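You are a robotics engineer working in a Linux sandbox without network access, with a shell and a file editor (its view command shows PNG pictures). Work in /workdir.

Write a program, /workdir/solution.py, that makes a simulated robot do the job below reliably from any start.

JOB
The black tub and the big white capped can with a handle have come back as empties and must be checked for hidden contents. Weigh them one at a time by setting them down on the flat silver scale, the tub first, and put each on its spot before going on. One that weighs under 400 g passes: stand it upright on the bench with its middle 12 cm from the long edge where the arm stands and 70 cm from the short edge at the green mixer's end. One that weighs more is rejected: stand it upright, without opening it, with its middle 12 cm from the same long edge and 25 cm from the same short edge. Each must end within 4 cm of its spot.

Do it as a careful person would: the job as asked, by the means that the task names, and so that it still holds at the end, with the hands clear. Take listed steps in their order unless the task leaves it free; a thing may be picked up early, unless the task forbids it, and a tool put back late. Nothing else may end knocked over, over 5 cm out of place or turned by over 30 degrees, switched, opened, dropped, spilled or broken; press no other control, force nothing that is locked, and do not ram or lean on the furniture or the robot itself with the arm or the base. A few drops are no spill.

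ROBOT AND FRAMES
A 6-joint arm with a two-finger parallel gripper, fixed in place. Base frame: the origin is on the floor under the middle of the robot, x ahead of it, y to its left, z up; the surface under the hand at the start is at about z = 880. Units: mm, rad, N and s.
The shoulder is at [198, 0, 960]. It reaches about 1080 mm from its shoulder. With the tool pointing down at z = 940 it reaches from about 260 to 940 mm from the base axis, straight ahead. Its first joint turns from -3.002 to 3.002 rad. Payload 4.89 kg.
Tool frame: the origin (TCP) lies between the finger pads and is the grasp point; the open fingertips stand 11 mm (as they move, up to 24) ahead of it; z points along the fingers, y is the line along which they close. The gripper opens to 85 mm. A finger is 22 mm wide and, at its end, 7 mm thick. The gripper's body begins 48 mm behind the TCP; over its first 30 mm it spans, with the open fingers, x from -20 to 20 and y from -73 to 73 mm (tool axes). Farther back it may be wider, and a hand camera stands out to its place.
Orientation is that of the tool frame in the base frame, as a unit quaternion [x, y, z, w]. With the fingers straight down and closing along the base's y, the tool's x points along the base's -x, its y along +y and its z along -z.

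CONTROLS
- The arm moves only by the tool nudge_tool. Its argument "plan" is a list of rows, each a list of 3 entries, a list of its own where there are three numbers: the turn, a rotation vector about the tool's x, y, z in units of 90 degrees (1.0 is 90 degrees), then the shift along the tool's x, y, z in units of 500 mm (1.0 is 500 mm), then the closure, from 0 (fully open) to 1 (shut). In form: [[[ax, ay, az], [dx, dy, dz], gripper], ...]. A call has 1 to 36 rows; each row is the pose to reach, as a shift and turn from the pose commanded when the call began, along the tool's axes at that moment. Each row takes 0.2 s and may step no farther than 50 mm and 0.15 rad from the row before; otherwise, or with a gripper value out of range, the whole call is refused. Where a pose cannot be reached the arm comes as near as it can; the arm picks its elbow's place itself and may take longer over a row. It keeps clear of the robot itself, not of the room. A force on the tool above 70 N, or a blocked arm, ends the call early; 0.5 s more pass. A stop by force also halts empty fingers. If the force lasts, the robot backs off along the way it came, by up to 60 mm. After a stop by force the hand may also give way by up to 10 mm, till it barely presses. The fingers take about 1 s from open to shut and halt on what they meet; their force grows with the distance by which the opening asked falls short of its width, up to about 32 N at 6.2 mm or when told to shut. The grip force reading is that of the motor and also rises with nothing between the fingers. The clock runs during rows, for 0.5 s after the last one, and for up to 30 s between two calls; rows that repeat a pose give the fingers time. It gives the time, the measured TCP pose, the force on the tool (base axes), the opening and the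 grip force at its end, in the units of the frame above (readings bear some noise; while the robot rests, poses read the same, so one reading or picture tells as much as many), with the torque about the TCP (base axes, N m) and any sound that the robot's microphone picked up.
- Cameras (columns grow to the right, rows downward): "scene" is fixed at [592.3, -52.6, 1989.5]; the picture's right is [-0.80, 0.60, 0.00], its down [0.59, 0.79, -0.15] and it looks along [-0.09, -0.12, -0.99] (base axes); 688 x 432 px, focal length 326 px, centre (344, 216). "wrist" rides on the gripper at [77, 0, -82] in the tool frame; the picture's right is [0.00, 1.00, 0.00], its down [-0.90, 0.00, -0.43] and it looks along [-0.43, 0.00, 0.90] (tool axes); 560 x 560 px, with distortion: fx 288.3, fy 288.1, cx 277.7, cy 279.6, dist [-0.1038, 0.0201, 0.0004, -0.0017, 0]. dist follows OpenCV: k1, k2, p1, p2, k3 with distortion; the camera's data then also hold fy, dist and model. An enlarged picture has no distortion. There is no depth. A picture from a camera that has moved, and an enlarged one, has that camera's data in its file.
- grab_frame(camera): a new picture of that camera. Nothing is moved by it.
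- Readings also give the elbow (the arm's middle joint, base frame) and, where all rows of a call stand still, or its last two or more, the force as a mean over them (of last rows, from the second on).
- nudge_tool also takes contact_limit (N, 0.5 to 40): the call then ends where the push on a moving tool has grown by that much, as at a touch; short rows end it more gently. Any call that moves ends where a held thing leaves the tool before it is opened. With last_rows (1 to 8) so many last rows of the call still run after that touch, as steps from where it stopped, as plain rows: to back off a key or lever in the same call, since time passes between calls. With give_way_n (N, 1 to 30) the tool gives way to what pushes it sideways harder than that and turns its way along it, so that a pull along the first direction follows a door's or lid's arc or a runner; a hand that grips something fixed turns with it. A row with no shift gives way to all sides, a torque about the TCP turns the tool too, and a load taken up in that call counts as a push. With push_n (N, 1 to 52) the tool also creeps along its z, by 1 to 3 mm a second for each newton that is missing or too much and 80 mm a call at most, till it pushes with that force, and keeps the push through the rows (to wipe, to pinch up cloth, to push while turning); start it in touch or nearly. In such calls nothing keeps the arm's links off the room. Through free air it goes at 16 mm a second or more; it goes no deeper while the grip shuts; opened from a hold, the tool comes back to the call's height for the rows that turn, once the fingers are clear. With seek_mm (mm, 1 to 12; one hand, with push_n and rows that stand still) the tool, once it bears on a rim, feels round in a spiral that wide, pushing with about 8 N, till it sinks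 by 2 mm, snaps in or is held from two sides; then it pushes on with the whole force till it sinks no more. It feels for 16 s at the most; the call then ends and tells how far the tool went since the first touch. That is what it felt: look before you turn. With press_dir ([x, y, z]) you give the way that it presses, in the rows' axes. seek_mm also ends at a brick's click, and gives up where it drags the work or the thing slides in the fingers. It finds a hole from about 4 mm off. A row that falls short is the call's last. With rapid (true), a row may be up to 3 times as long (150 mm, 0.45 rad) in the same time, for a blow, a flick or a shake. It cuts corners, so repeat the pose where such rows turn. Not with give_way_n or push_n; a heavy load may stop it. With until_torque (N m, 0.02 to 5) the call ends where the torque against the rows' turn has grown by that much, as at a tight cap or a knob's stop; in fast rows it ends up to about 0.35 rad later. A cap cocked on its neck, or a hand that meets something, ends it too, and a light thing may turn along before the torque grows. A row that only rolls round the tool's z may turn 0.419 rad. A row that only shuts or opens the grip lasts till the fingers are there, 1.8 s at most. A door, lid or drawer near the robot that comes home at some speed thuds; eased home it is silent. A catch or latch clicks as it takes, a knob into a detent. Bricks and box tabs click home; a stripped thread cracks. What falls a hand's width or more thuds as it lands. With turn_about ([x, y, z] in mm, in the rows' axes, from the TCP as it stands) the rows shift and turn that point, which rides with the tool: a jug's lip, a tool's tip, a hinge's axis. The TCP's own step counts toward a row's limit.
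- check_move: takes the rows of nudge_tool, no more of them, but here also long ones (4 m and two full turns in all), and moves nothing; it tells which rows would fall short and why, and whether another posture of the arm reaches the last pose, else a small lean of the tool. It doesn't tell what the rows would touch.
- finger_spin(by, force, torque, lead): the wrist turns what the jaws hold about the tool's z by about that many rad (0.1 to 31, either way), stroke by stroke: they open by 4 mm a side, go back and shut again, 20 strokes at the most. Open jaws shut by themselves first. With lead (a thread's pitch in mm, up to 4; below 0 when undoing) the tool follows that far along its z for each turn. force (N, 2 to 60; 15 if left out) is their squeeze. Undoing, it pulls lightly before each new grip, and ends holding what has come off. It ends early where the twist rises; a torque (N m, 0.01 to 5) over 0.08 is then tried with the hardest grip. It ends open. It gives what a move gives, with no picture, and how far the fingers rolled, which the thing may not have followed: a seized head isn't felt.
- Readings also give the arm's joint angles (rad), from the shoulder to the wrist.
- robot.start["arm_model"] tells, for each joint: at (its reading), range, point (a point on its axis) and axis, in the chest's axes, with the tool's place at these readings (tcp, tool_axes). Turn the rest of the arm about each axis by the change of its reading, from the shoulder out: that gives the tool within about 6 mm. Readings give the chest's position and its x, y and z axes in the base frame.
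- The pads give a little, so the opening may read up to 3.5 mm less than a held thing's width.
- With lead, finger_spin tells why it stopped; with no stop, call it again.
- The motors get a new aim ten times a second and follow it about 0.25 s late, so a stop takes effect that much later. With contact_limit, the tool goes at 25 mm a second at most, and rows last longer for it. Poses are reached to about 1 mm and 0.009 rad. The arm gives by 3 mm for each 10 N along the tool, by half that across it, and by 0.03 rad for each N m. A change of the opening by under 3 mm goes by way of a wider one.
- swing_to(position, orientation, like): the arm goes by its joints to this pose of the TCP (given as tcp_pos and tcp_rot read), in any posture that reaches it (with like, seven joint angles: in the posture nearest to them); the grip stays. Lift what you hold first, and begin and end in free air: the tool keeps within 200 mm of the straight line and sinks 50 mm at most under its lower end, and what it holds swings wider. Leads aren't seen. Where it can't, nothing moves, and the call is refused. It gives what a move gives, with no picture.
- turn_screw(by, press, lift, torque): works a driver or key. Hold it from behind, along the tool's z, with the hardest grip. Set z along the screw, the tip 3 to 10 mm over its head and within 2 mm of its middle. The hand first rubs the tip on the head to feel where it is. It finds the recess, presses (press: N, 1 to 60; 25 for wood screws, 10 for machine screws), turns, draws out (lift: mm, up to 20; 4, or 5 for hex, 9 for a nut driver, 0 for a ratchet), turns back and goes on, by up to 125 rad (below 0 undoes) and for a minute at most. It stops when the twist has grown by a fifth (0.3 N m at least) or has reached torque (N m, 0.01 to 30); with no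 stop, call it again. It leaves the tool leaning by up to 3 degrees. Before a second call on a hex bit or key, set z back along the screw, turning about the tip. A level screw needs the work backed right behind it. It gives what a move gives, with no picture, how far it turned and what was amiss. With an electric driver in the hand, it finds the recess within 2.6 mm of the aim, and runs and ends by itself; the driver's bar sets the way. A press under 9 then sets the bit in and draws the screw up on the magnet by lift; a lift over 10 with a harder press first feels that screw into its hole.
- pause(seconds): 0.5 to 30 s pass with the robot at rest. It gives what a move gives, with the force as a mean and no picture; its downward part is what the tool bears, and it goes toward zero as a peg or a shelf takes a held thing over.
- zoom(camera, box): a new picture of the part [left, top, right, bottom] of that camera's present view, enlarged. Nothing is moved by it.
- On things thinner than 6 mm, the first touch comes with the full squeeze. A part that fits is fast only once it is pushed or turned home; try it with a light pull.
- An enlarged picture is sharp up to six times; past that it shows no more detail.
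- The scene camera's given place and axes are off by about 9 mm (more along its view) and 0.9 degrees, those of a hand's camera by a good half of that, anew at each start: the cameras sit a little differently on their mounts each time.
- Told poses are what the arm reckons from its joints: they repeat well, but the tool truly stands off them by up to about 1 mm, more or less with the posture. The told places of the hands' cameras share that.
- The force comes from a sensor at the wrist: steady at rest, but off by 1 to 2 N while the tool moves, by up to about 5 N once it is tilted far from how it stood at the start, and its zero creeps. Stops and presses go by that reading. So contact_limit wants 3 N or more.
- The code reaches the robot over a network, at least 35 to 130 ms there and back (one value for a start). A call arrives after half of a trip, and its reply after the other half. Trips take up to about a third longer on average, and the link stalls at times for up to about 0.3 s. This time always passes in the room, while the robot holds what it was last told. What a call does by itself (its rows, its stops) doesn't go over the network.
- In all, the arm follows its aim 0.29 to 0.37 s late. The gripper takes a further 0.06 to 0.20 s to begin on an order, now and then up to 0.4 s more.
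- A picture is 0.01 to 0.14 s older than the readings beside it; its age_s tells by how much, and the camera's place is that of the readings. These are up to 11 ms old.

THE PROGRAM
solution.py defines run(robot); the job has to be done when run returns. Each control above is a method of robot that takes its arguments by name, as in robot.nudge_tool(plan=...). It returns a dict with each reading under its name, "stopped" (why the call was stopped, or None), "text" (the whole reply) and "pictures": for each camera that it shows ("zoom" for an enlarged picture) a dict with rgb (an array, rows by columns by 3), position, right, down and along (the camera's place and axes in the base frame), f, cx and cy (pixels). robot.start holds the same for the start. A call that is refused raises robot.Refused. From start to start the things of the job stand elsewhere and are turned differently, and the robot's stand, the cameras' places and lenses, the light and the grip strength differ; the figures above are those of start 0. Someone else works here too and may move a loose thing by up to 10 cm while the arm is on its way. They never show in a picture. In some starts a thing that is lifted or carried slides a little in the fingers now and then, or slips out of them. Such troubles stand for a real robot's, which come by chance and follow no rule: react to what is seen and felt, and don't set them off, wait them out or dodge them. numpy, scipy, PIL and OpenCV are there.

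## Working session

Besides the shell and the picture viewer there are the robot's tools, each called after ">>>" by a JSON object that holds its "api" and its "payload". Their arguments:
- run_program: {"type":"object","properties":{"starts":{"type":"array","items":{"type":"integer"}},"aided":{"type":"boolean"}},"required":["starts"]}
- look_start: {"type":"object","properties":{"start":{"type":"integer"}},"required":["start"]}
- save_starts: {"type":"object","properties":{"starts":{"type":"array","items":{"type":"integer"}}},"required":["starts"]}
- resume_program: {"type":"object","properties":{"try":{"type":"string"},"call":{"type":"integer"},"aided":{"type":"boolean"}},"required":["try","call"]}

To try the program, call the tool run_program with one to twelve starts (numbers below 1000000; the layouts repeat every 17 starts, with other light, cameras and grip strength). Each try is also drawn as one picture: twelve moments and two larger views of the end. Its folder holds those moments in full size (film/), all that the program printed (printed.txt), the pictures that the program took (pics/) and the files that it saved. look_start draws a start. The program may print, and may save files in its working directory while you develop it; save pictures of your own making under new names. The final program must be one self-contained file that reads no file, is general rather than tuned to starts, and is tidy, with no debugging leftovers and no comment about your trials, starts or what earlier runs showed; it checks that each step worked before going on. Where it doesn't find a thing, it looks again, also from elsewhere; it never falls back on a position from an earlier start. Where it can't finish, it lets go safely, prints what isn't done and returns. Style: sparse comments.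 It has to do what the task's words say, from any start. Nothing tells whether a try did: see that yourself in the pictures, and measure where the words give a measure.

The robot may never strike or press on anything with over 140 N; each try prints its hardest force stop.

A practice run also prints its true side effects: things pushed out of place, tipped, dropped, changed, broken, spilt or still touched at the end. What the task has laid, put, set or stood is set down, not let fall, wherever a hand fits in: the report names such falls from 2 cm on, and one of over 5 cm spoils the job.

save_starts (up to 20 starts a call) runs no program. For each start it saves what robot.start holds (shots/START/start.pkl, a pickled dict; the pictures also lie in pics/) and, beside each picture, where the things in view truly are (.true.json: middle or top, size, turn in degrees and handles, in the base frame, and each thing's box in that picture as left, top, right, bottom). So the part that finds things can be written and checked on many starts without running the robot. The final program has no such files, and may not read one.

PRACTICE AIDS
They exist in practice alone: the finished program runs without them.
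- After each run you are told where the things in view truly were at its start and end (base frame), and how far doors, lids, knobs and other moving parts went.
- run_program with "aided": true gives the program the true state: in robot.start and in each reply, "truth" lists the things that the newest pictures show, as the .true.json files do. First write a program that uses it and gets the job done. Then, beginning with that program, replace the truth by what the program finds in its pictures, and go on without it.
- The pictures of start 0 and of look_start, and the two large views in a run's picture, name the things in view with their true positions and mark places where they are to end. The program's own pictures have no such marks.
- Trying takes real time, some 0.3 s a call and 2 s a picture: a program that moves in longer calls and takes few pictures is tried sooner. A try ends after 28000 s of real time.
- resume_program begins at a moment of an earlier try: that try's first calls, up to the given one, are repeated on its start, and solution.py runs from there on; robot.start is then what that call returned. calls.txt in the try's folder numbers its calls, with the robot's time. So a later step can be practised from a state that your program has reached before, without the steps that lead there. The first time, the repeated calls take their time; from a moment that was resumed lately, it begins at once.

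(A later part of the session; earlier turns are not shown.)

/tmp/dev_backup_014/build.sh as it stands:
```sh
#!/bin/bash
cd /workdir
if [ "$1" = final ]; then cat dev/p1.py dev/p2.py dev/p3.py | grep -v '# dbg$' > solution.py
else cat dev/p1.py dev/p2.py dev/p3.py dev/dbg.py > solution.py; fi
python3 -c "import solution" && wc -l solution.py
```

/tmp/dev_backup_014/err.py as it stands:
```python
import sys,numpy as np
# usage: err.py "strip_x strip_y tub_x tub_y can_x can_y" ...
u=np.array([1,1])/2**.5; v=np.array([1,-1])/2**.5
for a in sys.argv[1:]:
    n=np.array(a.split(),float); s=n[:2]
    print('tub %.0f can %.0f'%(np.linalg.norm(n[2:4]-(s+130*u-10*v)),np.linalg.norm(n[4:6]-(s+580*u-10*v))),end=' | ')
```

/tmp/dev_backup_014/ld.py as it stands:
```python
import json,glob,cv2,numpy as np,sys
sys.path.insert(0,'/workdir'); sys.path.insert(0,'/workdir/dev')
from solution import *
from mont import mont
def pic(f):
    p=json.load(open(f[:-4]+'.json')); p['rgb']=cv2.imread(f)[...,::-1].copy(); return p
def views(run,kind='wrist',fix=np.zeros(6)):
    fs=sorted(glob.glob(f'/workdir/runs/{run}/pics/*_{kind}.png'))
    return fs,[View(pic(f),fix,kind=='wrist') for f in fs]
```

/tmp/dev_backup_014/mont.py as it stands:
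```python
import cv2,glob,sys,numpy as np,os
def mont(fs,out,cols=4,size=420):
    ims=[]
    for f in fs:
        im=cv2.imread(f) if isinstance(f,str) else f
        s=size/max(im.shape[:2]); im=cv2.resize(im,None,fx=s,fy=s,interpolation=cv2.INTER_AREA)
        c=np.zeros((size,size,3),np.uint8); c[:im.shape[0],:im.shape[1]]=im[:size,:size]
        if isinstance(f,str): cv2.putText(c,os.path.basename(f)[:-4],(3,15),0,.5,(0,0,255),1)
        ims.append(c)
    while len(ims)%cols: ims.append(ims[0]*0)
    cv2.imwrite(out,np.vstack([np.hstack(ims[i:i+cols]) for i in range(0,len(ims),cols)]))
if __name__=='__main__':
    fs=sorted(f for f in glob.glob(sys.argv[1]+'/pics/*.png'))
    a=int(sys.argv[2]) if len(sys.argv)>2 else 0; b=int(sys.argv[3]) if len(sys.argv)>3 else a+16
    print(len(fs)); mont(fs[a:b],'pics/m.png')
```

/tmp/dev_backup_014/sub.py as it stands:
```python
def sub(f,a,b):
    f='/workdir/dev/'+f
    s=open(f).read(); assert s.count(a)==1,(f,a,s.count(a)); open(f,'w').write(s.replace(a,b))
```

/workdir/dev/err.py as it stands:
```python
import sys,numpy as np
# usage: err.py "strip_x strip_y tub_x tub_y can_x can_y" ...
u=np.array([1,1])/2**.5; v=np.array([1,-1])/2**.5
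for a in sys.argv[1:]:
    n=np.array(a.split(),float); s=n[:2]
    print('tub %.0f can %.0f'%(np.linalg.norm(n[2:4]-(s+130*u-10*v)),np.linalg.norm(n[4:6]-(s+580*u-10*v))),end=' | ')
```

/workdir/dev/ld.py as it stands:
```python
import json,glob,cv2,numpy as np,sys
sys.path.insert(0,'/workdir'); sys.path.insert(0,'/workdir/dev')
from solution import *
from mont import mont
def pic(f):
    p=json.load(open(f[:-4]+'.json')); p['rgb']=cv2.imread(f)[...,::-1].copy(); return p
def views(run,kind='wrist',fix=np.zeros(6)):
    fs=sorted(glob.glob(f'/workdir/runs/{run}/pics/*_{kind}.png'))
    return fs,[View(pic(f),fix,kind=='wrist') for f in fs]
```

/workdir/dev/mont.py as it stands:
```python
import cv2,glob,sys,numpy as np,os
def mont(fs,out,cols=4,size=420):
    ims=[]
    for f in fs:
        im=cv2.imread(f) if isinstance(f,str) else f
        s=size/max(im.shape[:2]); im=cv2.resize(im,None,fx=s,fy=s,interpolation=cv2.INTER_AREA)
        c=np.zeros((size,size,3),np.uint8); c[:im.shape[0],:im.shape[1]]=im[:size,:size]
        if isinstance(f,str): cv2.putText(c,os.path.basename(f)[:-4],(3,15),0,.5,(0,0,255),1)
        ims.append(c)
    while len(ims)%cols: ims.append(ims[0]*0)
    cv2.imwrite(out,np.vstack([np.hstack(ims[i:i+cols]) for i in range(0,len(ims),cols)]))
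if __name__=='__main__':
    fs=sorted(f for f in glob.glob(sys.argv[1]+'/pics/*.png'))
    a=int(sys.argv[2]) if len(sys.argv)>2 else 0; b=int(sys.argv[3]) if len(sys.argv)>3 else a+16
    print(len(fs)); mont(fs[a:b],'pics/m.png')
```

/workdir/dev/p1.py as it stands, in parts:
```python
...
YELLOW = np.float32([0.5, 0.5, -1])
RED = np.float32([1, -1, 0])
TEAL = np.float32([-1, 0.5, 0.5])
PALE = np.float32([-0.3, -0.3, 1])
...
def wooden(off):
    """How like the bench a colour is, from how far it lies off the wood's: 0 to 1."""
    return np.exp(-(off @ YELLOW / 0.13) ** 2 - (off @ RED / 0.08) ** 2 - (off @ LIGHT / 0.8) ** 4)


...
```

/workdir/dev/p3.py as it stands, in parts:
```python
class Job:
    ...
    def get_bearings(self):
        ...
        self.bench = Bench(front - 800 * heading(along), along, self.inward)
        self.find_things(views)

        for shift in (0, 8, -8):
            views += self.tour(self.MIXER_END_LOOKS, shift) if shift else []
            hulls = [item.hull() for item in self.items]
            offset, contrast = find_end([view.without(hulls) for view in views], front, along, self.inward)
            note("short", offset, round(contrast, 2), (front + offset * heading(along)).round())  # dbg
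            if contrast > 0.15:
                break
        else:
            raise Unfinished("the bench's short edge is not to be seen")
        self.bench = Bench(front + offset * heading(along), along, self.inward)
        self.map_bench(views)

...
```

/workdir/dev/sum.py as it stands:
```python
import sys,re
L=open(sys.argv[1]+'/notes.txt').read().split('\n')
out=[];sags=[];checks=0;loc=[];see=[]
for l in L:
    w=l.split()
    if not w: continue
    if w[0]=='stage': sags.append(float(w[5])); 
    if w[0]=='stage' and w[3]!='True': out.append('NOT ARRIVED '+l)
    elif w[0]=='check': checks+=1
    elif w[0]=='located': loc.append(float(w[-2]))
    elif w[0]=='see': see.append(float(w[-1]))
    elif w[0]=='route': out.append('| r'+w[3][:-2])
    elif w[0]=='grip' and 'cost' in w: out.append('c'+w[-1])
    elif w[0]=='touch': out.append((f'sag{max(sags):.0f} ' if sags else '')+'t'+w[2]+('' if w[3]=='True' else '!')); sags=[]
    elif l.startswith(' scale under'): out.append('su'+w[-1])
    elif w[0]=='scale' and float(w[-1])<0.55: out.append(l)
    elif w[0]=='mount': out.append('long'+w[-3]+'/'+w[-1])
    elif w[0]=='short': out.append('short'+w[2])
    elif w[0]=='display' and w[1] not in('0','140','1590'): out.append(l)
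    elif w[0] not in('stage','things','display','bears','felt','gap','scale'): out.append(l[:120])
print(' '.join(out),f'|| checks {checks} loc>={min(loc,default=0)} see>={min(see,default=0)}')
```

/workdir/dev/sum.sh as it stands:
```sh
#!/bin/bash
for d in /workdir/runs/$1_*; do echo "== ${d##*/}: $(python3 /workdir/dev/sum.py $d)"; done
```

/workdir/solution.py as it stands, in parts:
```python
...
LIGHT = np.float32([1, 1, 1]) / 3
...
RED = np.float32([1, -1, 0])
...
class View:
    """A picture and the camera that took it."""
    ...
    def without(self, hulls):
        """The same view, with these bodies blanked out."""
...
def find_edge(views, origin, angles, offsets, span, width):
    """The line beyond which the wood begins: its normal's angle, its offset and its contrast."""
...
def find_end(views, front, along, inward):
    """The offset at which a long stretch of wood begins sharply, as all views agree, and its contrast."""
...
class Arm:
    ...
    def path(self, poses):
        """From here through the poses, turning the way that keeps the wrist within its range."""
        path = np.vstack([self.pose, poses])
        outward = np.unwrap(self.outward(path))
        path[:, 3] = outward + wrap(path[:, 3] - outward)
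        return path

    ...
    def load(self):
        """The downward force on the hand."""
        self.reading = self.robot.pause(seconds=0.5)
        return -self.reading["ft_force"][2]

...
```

```bash
cd /workdir && cat > dev/t_short4.py <<'E'
import sys,pickle; sys.path.insert(0,'dev')
from ld import *
import solution as so
v=np.array([1,-1,0])/2**.5; base=np.r_[60,0,880.]
S=pickle.load(open('dev/set.pkl','rb'))
GB=np.float32([0,1,-1])
variants={'now':so.wooden,
 'gb.11 r.12':lambda off:np.exp(-(off@GB/0.11)**2-(off@RED/0.12)**2-(off@LIGHT/0.8)**4),
 'gb.13 r.16':lambda off:np.exp(-(off@GB/0.13)**2-(off@RED/0.16)**2-(off@LIGHT/0.8)**4),
 'gb.10 r.16':lambda off:np.exp(-(off@GB/0.10)**2-(off@RED/0.16)**2-(off@LIGHT/0.8)**4),
 'gb4.12 r.16':lambda off:np.exp(-(off@GB/0.12)**4-(off@RED/0.16)**4-(off@LIGHT/0.8)**4)}
for gain in ((1,1,1),(1.12,1.08,1.05),(1.25,1.15,1.0),(1.2,1.2,1.2)):
    R={k:[] for k in variants}
    for run,(fs,me,long,short,hulls) in S.items():
        if run[:3]=='015': continue
        ps=[pic(f) for f in fs]
        for p in ps: p['rgb']=np.uint8(np.clip(p['rgb']*np.array(gain),0,255))
        vs=[View(p,me,True) for p in ps]; ws=[x.without(hulls) for x in vs]
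        for k,f in variants.items():
            so.wooden=f
            off,c=so.find_end(ws,base+long*v,np.radians(-135),np.radians(-45))
            _,lo,lc=so.find_edge(vs,base,[np.radians(-45)],np.arange(100,600,2.),np.arange(-700,701,10.),10)
            R[k].append((off-short,c,lo-long,lc))
    for k,r in R.items():
        r=np.array(r); ok=np.abs(r[:,0])<8
        print(gain,k,'end wrong',(~ok).sum(),'min c',r[ok,1].min().round(2),'max c wrong',r[~ok,1].max(initial=0).round(2),'| long wrong',(np.abs(r[:,2])>5).sum(),r[:,3].min().round(2))
E
python3 dev/t_short4.py
```

```text
(1, 1, 1) now end wrong 0 min c 0.26 max c wrong 0.0 | long wrong 0 0.18
(1, 1, 1) gb.11 r.12 end wrong 0 min c 0.33 max c wrong 0.0 | long wrong 0 0.21
(1, 1, 1) gb.13 r.16 end wrong 0 min c 0.29 max c wrong 0.0 | long wrong 0 0.19
(1, 1, 1) gb.10 r.16 end wrong 0 min c 0.35 max c wrong 0.0 | long wrong 0 0.22
(1, 1, 1) gb4.12 r.16 end wrong 0 min c 0.43 max c wrong 0.0 | long wrong 0 0.25
(1.12, 1.08, 1.05) now end wrong 3 min c 0.14 max c wrong 0.24 | long wrong 0 0.15
(1.12, 1.08, 1.05) gb.11 r.12 end wrong 0 min c 0.22 max c wrong 0.0 | long wrong 0 0.19
(1.12, 1.08, 1.05) gb.13 r.16 end wrong 0 min c 0.21 max c wrong 0.0 | long wrong 0 0.18
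(1.12, 1.08, 1.05) gb.10 r.16 end wrong 0 min c 0.27 max c wrong 0.0 | long wrong 0 0.21
(1.12, 1.08, 1.05) gb4.12 r.16 end wrong 0 min c 0.37 max c wrong 0.0 | long wrong 0 0.25
(1.25, 1.15, 1.0) now end wrong 6 min c 0.28 max c wrong 0.13 | long wrong 0 0.09
(1.25, 1.15, 1.0) gb.11 r.12 end wrong 6 min c 0.35 max c wrong 0.15 | long wrong 0 0.15
(1.25, 1.15, 1.0) gb.13 r.16 end wrong 5 min c 0.16 max c wrong 0.16 | long wrong 0 0.15
(1.25, 1.15, 1.0) gb.10 r.16 end wrong 3 min c 0.18 max c wrong 0.17 | long wrong 0 0.17
(1.25, 1.15, 1.0) gb4.12 r.16 end wrong 3 min c 0.16 max c wrong 0.21 | long wrong 0 0.2
(1.2, 1.2, 1.2) now end wrong 6 min c 0.31 max c wrong 0.18 | long wrong 0 0.11
(1.2, 1.2, 1.2) gb.11 r.12 end wrong 4 min c 0.19 max c wrong 0.19 | long wrong 0 0.16
(1.2, 1.2, 1.2) gb.13 r.16 end wrong 2 min c 0.15 max c wrong 0.18 | long wrong 0 0.16
(1.2, 1.2, 1.2) gb.10 r.16 end wrong 1 min c 0.19 max c wrong 0.19 | long wrong 0 0.18
(1.2, 1.2, 1.2) gb4.12 r.16 end wrong 0 min c 0.29 max c wrong 0.0 | long wrong 0 0.22
```

```bash
cd /workdir && python3 - <<'E'
import sys; sys.path.insert(0,'dev')
from sub import sub
sub('p1.py','''np.exp(-(off @ YELLOW / 0.13) ** 2 - (off @ RED / 0.08) ** 2 - (off @ LIGHT / 0.8) ** 4)''','''np.exp(-(off @ STRAW / 0.12) ** 4 - (off @ RED / 0.16) ** 4 - (off @ LIGHT / 0.8) ** 4)''')
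sub('p1.py','''RED = np.float32([1, -1, 0])
''','''STRAW = np.float32([0, 1, -1])  # a yellow that holds where red is overexposed
RED = np.float32([1, -1, 0])
''')
sub('p3.py','''            if contrast > 0.15:
                break''','''            if contrast > 0.22:
                break''')
E
dev/build.sh; python3 dev/t_first.py | head -8
```

```text
1050 solution.py
off []
each wrong 1 7 94
R [(108, 127.14), (19, 127.19), (137, 129.07), (30, 132.93), (113, 164.02), (8, 207.63), (24, 208.76), (151, 221.88), (124, 231.62), (16, 234.53)]
B [(9, 80.21), (7, 81.79), (127, 88.67), (19, 89.79), (147, 113.9), (24, 154.34), (116, 157.73), (151, 166.71), (124, 167.22), (16, 167.25)]
clip [(3, 0.0), (4, 0.0), (6, 0.0), (9, 0.0), (132, 0.0), (7, 0.07), (124, 0.1), (24, 0.1), (126, 0.12), (16, 0.21)]
R/B [(27, 0.18), (119, 0.18), (140, 0.18), (116, 0.19), (125, 0.33), (17, 0.46), (112, 0.47), (159, 0.49), (9, 0.52), (7, 0.56)]
R/G [(27, 0.03), (10, 0.04), (144, 0.05), (119, 0.05), (136, 0.12), (139, 0.19), (112, 0.19), (9, 0.21), (159, 0.22), (7, 0.23)]
noise [(14, 1.0), (1, 2.0), (9, 2.0), (5, 2.0), (7, 3.0), (116, 6.0), (100, 6.0), (27, 6.0), (103, 7.0), (151, 7.0)]
```

>>> {"api": "run_program", "payload": {"starts": [40,124,151,108,137,119,159,140]}}

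```text
start 40: the program ran to its end; ended at 377 s after 263 calls; force stops 0; side effects: none; picture: runs/020_start40/film.png
truly, at the start (base frame, mm): mortar tub middle [346.0, -408.0, 928.0], turned 154.0 degrees; kitchen scale pan top [629.0, -515.0, 898.0], turned -135.0 degrees; bench front strip top [336.0, -378.0, 880.0], turned -135.0 degrees; deionised water jug middle [622.0, -42.0, 1014.0], turned 3.0 degrees; kitchen scale tare button middle [509.0, -487.0, 899.0], slid to -0.0 (shut 0.0, open 2.0); lid middle [622.0, -42.0, 1140.0], turned 3.0 degrees; dosing cup middle [711.0, -358.0, 923.0], turned -135.0 degrees; kitchen scale middle [616.0, -503.0, 889.0], turned -135.0 degrees; measuring jug middle [775.0, -195.0, 952.0], turned 45.0 degrees
truly, at the end (base frame, mm): mortar tub middle [429.0, -282.0, 928.0], turned 165.0 degrees; kitchen scale pan top [629.0, -515.0, 898.0], turned -135.0 degrees; bench front strip top [336.0, -378.0, 880.0], turned -135.0 degrees; deionised water jug middle [744.0, 40.0, 1014.0], turned 17.0 degrees; lid middle [744.0, 40.0, 1140.0], turned 17.0 degrees; mixer switch middle [973.0, -39.0, 1157.0], turned to -60.0 degrees (shut -60.0, open 60.0); measuring jug middle [775.0, -195.0, 952.0], turned 45.0 degrees; mixer head middle [1086.0, -152.0, 1180.0], slid to 0.0 (shut 0.0, open 170.0)
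truly, parts that move: kitchen scale tare button slides from 0 (shut) to 2 (open) mm: -0 at the start, -0 to -0 on the way, -0 at the end; mixer switch turns from -60 (shut) to 60 (open) degrees: -60 at the start, -60 to -60 on the way, -60 at the end; belt start button slides from 0 (shut) to 4 (open) mm: -0 at the start, -0 to -0 on the way, -0 at the end; plasticiser pump slides from 0 (shut) to 13 (open) mm: -0 at the start, -0 to -0 on the way, -0 at the end; mixer paddle turns from 0 (shut) to 360 (open) degrees: -0 at the start, -0 to -0 on the way, -0 at the end; mixer head slides from 0 (shut) to 170 (open) mm: 0 at the start, 0 to 0 on the way, 0 at the end
The tub weighs 140 g: passed.
The can weighs 1590 g: rejected.
Both are weighed and stand on their spots.

start 124: the program ran to its end; ended at 418 s after 300 calls; force stops 0; side effects: none; picture: runs/020_start124/film.png
truly, at the start (base frame, mm): mortar tub middle [167.0, -409.0, 928.0], turned -178.0 degrees; kitchen scale pan top [610.0, -568.0, 898.0], turned -135.0 degrees; bench front strip top [230.0, -343.0, 880.0], turned -135.0 degrees; deionised water jug middle [624.0, 26.0, 1014.0], turned 29.0 degrees; kitchen scale tare button middle [491.0, -539.0, 899.0], slid to -0.0 (shut 0.0, open 2.0); belt start button middle [140.0, -714.0, 943.0], slid to -0.0 (shut 0.0, open 4.0)
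truly, at the end (base frame, mm): mortar tub middle [317.0, -250.0, 928.0], turned -176.0 degrees; kitchen scale pan top [610.0, -568.0, 898.0], turned -135.0 degrees; deionised water jug middle [639.0, 69.0, 1014.0], turned 2.0 degrees; lid middle [639.0, 69.0, 1140.0], turned 2.0 degrees; mixer switch middle [867.0, -4.0, 1157.0], turned to -60.0 degrees (shut -60.0, open 60.0); mixer head middle [980.0, -117.0, 1180.0], slid to 0.0 (shut 0.0, open 170.0)
truly, parts that move: kitchen scale tare button slides from 0 (shut) to 2 (open) mm: -0 at the start, -0 to -0 on the way, -0 at the end; belt start button slides from 0 (shut) to 4 (open) mm: -0 at the start, -0 to -0 on the way, -0 at the end; plasticiser pump slides from 0 (shut) to 13 (open) mm: -0 at the start, -0 to -0 on the way, -0 at the end; mixer switch turns from -60 (shut) to 60 (open) degrees: -60 at the start, -60 to -60 on the way, -60 at the end; mixer head slides from 0 (shut) to 170 (open) mm: 0 at the start, 0 to 0 on the way, 0 at the end; mixer paddle turns from 0 (shut) to 360 (open) degrees: -0 at the start, -0 to -0 on the way, -0 at the end; belt direction switch turns from -35 (shut) to 35 (open) degrees: -35 at the start, -35 to -35 on the way, -35 at the end; belt stop button slides from 0 (shut) to 4 (open) mm: -0 at the start, -0 to -0 on the way, -0 at the end
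The tub weighs 140 g: passed.
The can weighs 1590 g: rejected.
Both are weighed and stand on their spots.

start 151: the program ran to its end; ended at 385 s after 269 calls; force stops 0; side effects: none; picture: runs/020_start151/film.png
truly, at the start (base frame, mm): mortar tub middle [178.0, -443.0, 928.0], turned 51.0 degrees; kitchen scale pan top [646.0, -532.0, 898.0], turned -135.0 degrees; bench front strip top [265.0, -308.0, 880.0], turned -135.0 degrees; deionised water jug middle [513.0, -78.0, 1014.0], turned -102.0 degrees; lid middle [513.0, -78.0, 1140.0], turned -102.0 degrees; kitchen scale tare button middle [526.0, -504.0, 899.0], slid to -0.0 (shut 0.0, open 2.0)
truly, at the end (base frame, mm): mortar tub middle [349.0, -210.0, 928.0], turned 98.0 degrees; kitchen scale pan top [646.0, -532.0, 898.0], turned -135.0 degrees; bench front strip top [265.0, -308.0, 880.0], turned -135.0 degrees; deionised water jug middle [670.0, 106.0, 1014.0], turned -101.0 degrees; lid middle [670.0, 106.0, 1140.0], turned -101.0 degrees; mixer switch middle [902.0, 31.0, 1157.0], turned to -60.0 degrees (shut -60.0, open 60.0); mixer head middle [1015.0, -82.0, 1180.0], slid to 0.0 (shut 0.0, open 170.0)
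truly, parts that move: kitchen scale tare button slides from 0 (shut) to 2 (open) mm: -0 at the start, -0 to -0 on the way, -0 at the end; plasticiser pump slides from 0 (shut) to 13 (open) mm: -0 at the start, -0 to -0 on the way, -0 at the end; mixer switch turns from -60 (shut) to 60 (open) degrees: -60 at the start, -60 to -60 on the way, -60 at the end; mixer head slides from 0 (shut) to 170 (open) mm: 0 at the start, 0 to 0 on the way, 0 at the end; mixer paddle turns from 0 (shut) to 360 (open) degrees: -0 at the start, -0 to -0 on the way, -0 at the end; belt start button slides from 0 (shut) to 4 (open) mm: -0 at the start, -0 to -0 on the way, -0 at the end; belt direction switch turns from -35 (shut) to 35 (open) degrees: -35 at the start, -35 to -35 on the way, -35 at the end; belt stop button slides from 0 (shut) to 4 (open) mm: -0 at the start, -0 to -0 on the way, -0 at the end
The tub weighs 140 g: passed.
The can weighs 1590 g: rejected.
Both are weighed and stand on their spots.

start 108: the program ran to its end; ended at 370 s after 260 calls; force stops 0; side effects: none; picture: runs/020_start108/film.png
truly, at the start (base frame, mm): mortar tub middle [346.0, -408.0, 928.0], turned 154.0 degrees; kitchen scale pan top [629.0, -515.0, 898.0], turned -135.0 degrees; bench front strip top [336.0, -378.0, 880.0], turned -135.0 degrees; deionised water jug middle [622.0, -42.0, 1014.0], turned 3.0 degrees; lid middle [622.0, -42.0, 1140.0], turned 3.0 degrees; measuring jug middle [775.0, -195.0, 952.0], turned 45.0 degrees
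truly, at the end (base frame, mm): mortar tub middle [428.0, -282.0, 928.0], turned 160.0 degrees; kitchen scale pan top [629.0, -515.0, 898.0], turned -135.0 degrees; bench front strip top [336.0, -378.0, 880.0], turned -135.0 degrees; deionised water jug middle [744.0, 36.0, 1014.0], turned 79.0 degrees; lid middle [744.0, 36.0, 1140.0], turned 79.0 degrees; mixer switch middle [973.0, -39.0, 1157.0], turned to -60.0 degrees (shut -60.0, open 60.0); measuring jug middle [775.0, -195.0, 952.0], turned 45.0 degrees; mixer head middle [1086.0, -152.0, 1180.0], slid to 0.0 (shut 0.0, open 170.0)
truly, parts that move: kitchen scale tare button slides from 0 (shut) to 2 (open) mm: -0 at the start, -0 to -0 on the way, -0 at the end; mixer switch turns from -60 (shut) to 60 (open) degrees: -60 at the start, -60 to -60 on the way, -60 at the end; belt start button slides from 0 (shut) to 4 (open) mm: -0 at the start, -0 to -0 on the way, -0 at the end; plasticiser pump slides from 0 (shut) to 13 (open) mm: -0 at the start, -0 to -0 on the way, -0 at the end; mixer paddle turns from 0 (shut) to 360 (open) degrees: -0 at the start, -0 to -0 on the way, -0 at the end; mixer head slides from 0 (shut) to 170 (open) mm: 0 at the start, 0 to 0 on the way, 0 at the end
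The tub weighs 140 g: passed.
The can weighs 1590 g: rejected.
Both are weighed and stand on their spots.

start 137: the program ran to its end; ended at 380 s after 272 calls; force stops 0; side effects: none; picture: runs/020_start137/film.png
truly, at the start (base frame, mm): mortar tub middle [135.0, -477.0, 928.0], turned -152.0 degrees; kitchen scale pan top [569.0, -496.0, 898.0], turned -135.0 degrees; bench front strip top [265.0, -308.0, 880.0], turned -135.0 degrees; deionised water jug middle [625.0, 2.0, 1014.0], turned 19.0 degrees; lid middle [625.0, 2.0, 1140.0], turned 19.0 degrees
truly, at the end (base frame, mm): mortar tub middle [355.0, -209.0, 928.0], turned -148.0 degrees; kitchen scale pan top [569.0, -496.0, 898.0], turned -135.0 degrees; bench front strip top [265.0, -308.0, 880.0], turned -135.0 degrees; deionised water jug middle [672.0, 108.0, 1014.0], turned 78.0 degrees; lid middle [672.0, 108.0, 1140.0], turned 78.0 degrees; mixer switch middle [902.0, 31.0, 1157.0], turned to -60.0 degrees (shut -60.0, open 60.0); mixer head middle [1015.0, -81.0, 1180.0], slid to 0.0 (shut 0.0, open 170.0); measuring jug middle [715.0, -175.0, 952.0], turned 45.0 degrees
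truly, parts that move: kitchen scale tare button slides from 0 (shut) to 2 (open) mm: -0 at the start, -0 to -0 on the way, -0 at the end; plasticiser pump slides from 0 (shut) to 13 (open) mm: -0 at the start, -0 to -0 on the way, -0 at the end; mixer switch turns from -60 (shut) to 60 (open) degrees: -60 at the start, -60 to -60 on the way, -60 at the end; mixer head slides from 0 (shut) to 170 (open) mm: 0 at the start, 0 to 0 on the way, 0 at the end; mixer paddle turns from 0 (shut) to 360 (open) degrees: -0 at the start, -0 to -0 on the way, -0 at the end; belt start button slides from 0 (shut) to 4 (open) mm: -0 at the start, -0 to -0 on the way, -0 at the end; belt stop button slides from 0 (shut) to 4 (open) mm: -0 at the start, -0 to -0 on the way, -0 at the end; belt direction switch turns from -35 (shut) to 35 (open) degrees: -35 at the start, -35 to -35 on the way, -35 at the end
The tub weighs 140 g: passed.
The can weighs 1590 g: rejected.
Both are weighed and stand on their spots.

start 119: the program ran to its end; ended at 402 s after 270 calls; force stops 0; side effects: none; picture: runs/020_start119/film.png
truly, at the start (base frame, mm): mortar tub middle [344.0, -260.0, 928.0], turned -94.0 degrees; kitchen scale pan top [721.0, -537.0, 898.0], turned -135.0 degrees; bench front strip top [336.0, -308.0, 880.0], turned -135.0 degrees; deionised water jug middle [747.0, 13.0, 1014.0], turned -87.0 degrees
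truly, at the end (base frame, mm): mortar tub middle [423.0, -210.0, 928.0], turned -92.0 degrees; kitchen scale pan top [721.0, -537.0, 898.0], turned -135.0 degrees; bench front strip top [336.0, -308.0, 880.0], turned -135.0 degrees; deionised water jug middle [743.0, 103.0, 1014.0], turned -64.0 degrees; lid middle [743.0, 103.0, 1140.0], turned -64.0 degrees; mixer switch middle [973.0, 31.0, 1157.0], turned to -60.0 degrees (shut -60.0, open 60.0); mixer head middle [1086.0, -81.0, 1180.0], slid to 0.0 (shut 0.0, open 170.0)
truly, parts that move: kitchen scale tare button slides from 0 (shut) to 2 (open) mm: -0 at the start, -0 to -0 on the way, -0 at the end; mixer switch turns from -60 (shut) to 60 (open) degrees: -60 at the start, -60 to -60 on the way, -60 at the end; belt start button slides from 0 (shut) to 4 (open) mm: -0 at the start, -0 to -0 on the way, -0 at the end; belt direction switch turns from -35 (shut) to 35 (open) degrees: -35 at the start, -35 to -35 on the way, -35 at the end; plasticiser pump slides from 0 (shut) to 13 (open) mm: -0 at the start, -0 to -0 on the way, -0 at the end; emergency stop slides from 0 (shut) to 7 (open) mm: 0 at the start, 0 to 0 on the way, 0 at the end; mixer head slides from 0 (shut) to 170 (open) mm: 0 at the start, 0 to 0 on the way, 0 at the end; mixer paddle turns from 0 (shut) to 360 (open) degrees: -0 at the start, -0 to -0 on the way, -0 at the end
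The tub weighs 140 g: passed.
The can weighs 1590 g: rejected.
Both are weighed and stand on their spots.

start 159: the program ran to its end; ended at 385 s after 262 calls; force stops 0; side effects: none; picture: runs/020_start159/film.png
truly, at the start (base frame, mm): mortar tub middle [346.0, -408.0, 928.0], turned 154.0 degrees; kitchen scale pan top [629.0, -515.0, 898.0], turned -135.0 degrees; bench front strip top [336.0, -378.0, 880.0], turned -135.0 degrees; deionised water jug middle [622.0, -42.0, 1014.0], turned 3.0 degrees
truly, at the end (base frame, mm): mortar tub middle [428.0, -283.0, 928.0], turned 160.0 degrees; kitchen scale pan top [629.0, -516.0, 898.0], turned -135.0 degrees; bench front strip top [336.0, -378.0, 880.0], turned -135.0 degrees; deionised water jug middle [741.0, 40.0, 1014.0], turned 33.0 degrees; lid middle [741.0, 40.0, 1140.0], turned 33.0 degrees; mixer switch middle [973.0, -40.0, 1157.0], turned to -60.0 degrees (shut -60.0, open 60.0); measuring jug middle [775.0, -195.0, 952.0], turned 45.0 degrees; mixer head middle [1086.0, -152.0, 1180.0], slid to 0.0 (shut 0.0, open 170.0)
truly, parts that move: kitchen scale tare button slides from 0 (shut) to 2 (open) mm: -0 at the start, -0 to -0 on the way, -0 at the end; mixer switch turns from -60 (shut) to 60 (open) degrees: -60 at the start, -60 to -60 on the way, -60 at the end; belt start button slides from 0 (shut) to 4 (open) mm: -0 at the start, -0 to -0 on the way, -0 at the end; plasticiser pump slides from 0 (shut) to 13 (open) mm: -0 at the start, -0 to -0 on the way, -0 at the end; mixer paddle turns from 0 (shut) to 360 (open) degrees: -0 at the start, -0 to -0 on the way, -0 at the end; mixer head slides from 0 (shut) to 170 (open) mm: 0 at the start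, 0 to 0 on the way, 0 at the end
The tub weighs 140 g: passed.
The can weighs 1590 g: rejected.
Both are weighed and stand on their spots.

start 140: the program ran to its end; ended at 382 s after 271 calls; force stops 0; side effects: none; picture: runs/020_start140/film.png
truly, at the start (base frame, mm): mortar tub middle [358.0, -348.0, 928.0], turned 119.0 degrees; kitchen scale pan top [680.0, -496.0, 898.0], turned -135.0 degrees; bench front strip top [301.0, -272.0, 880.0], turned -135.0 degrees; deionised water jug middle [539.0, 13.0, 1014.0], turned -158.0 degrees; lid middle [539.0, 13.0, 1140.0], turned -158.0 degrees
truly, at the end (base frame, mm): mortar tub middle [387.0, -176.0, 928.0], turned 125.0 degrees; kitchen scale pan top [680.0, -496.0, 898.0], turned -135.0 degrees; bench front strip top [301.0, -272.0, 880.0], turned -135.0 degrees; deionised water jug middle [704.0, 141.0, 1014.0], turned -98.0 degrees; lid middle [704.0, 141.0, 1140.0], turned -98.0 degrees; mixer switch middle [938.0, 67.0, 1157.0], turned to -60.0 degrees (shut -60.0, open 60.0); mixer head middle [1050.0, -46.0, 1180.0], slid to 0.0 (shut 0.0, open 170.0)
truly, parts that move: kitchen scale tare button slides from 0 (shut) to 2 (open) mm: -0 at the start, -0 to -0 on the way, -0 at the end; mixer switch turns from -60 (shut) to 60 (open) degrees: -60 at the start, -60 to -60 on the way, -60 at the end; mixer head slides from 0 (shut) to 170 (open) mm: 0 at the start, 0 to 0 on the way, 0 at the end; plasticiser pump slides from 0 (shut) to 13 (open) mm: -0 at the start, -0 to -0 on the way, -0 at the end; belt start button slides from 0 (shut) to 4 (open) mm: -0 at the start, -0 to -0 on the way, -0 at the end; belt direction switch turns from -35 (shut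) to 35 (open) degrees: -35 at the start, -35 to -35 on the way, -35 at the end; emergency stop slides from 0 (shut) to 7 (open) mm: 0 at the start, 0 to 0 on the way, 0 at the end; feed power switch turns from 0 (shut) to 90 (open) degrees: 90 at the start, 90 to 90 on the way, 90 at the end
The tub weighs 140 g: passed.
The can weighs 1590 g: rejected.
Both are weighed and stand on their spots.
```

```bash
cd /workdir; python3 dev/err.py "336 -378 429 -282 744 40" "230 -343 317 -250 639 69" "265 -308 349 -210 670 106" "336 -378 428 -282 744 36" "265 -308 355 -209 672 108" "336 -308 423 -210 743 103" "336 -378 428 -283 741 40" "301 -272 387 -176 704 141"; echo; dev/sum.sh 020
```

```text
tub 9 can 5 | tub 6 can 8 | tub 1 can 4 | tub 8 can 6 | tub 5 can 4 | tub 2 can 7 | tub 8 can 2 | tub 3 can 4 | 
== 020_start108: long-45.0/0.31 short0.52 | r49 c0 su[0.69] sag-2 t3.0 | r57 c1 sag-3 t1.4 | r30 c51 su[0.78] sag2 t2.1 | r30 c44 sag1 t0.1 || checks 0 loc>=0.65 see>=0.64
== 020_start119: long-45.25/0.32 short0.48 | r34 c1 su[0.75] sag1 t1.4 | r58 c5 sag2 t2.8 | r56 c92 su[0.11] sag0 t0.8 | r56 c101 sag0 t1.1 || checks 0 loc>=0.49 see>=0.68
== 020_start124: long-45.0/0.31 short0.52 | r26 c1 | r50 c1 su[0.69] sag1 t0.9 | r26 c10 sag0 t2.9 | r56 c65 su[0.3] sag0 t1.5 | r56 c80 sag2 t1.5 || checks 14 loc>=0.63 see>=0.19
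== 020_start137: long-45.0/0.33 short0.52 | r48 c1 su[0.73] sag-2 t0.9 | r48 c1 sag5 t2.5 | r41 c15 su[0.77] sag2 t1.7 | r41 c41 sag0 t0.4 || checks 4 loc>=0.7 see>=0.62
== 020_start140: long-45.0/0.3 short0.5 | r26 c0 su[0.69] sag1 t1.6 | r58 c5 sag2 t1.7 | r46 c70 su[0.31] sag0 t0.8 | r44 c67 sag1 t1.4 || checks 1 loc>=0.67 see>=0.69
== 020_start151: long-45.0/0.32 short0.54 | r62 c1 su[0.66] sag-2 t2.4 | r33 c14 sag8 t2.1 | r35 c66 su[0.3] sag1 t0.7 | r58 c67 sag0 t0.7 || checks 1 loc>=0.63 see>=0.67
== 020_start159: long-44.75/0.32 short0.57 | r52 c0 su[0.68] sag0 t2.2 | r52 c1 sag3 t5.6 | r28 c52 su[0.8] sag1 t2.0 | r29 c44 sag0 t0.1 || checks 0 loc>=0.66 see>=0.59
== 020_start40: long-45.0/0.29 short0.54 | r55 c0 su[0.67] sag-4 t2.6 | r54 c2 sag12 t26.1 t26.1 t26.1 | r35 c51 su[0.75] sag1 t2.9 | r16 c50 sag-0 t2.0 || checks 0 loc>=0.59 see>=0.65
```

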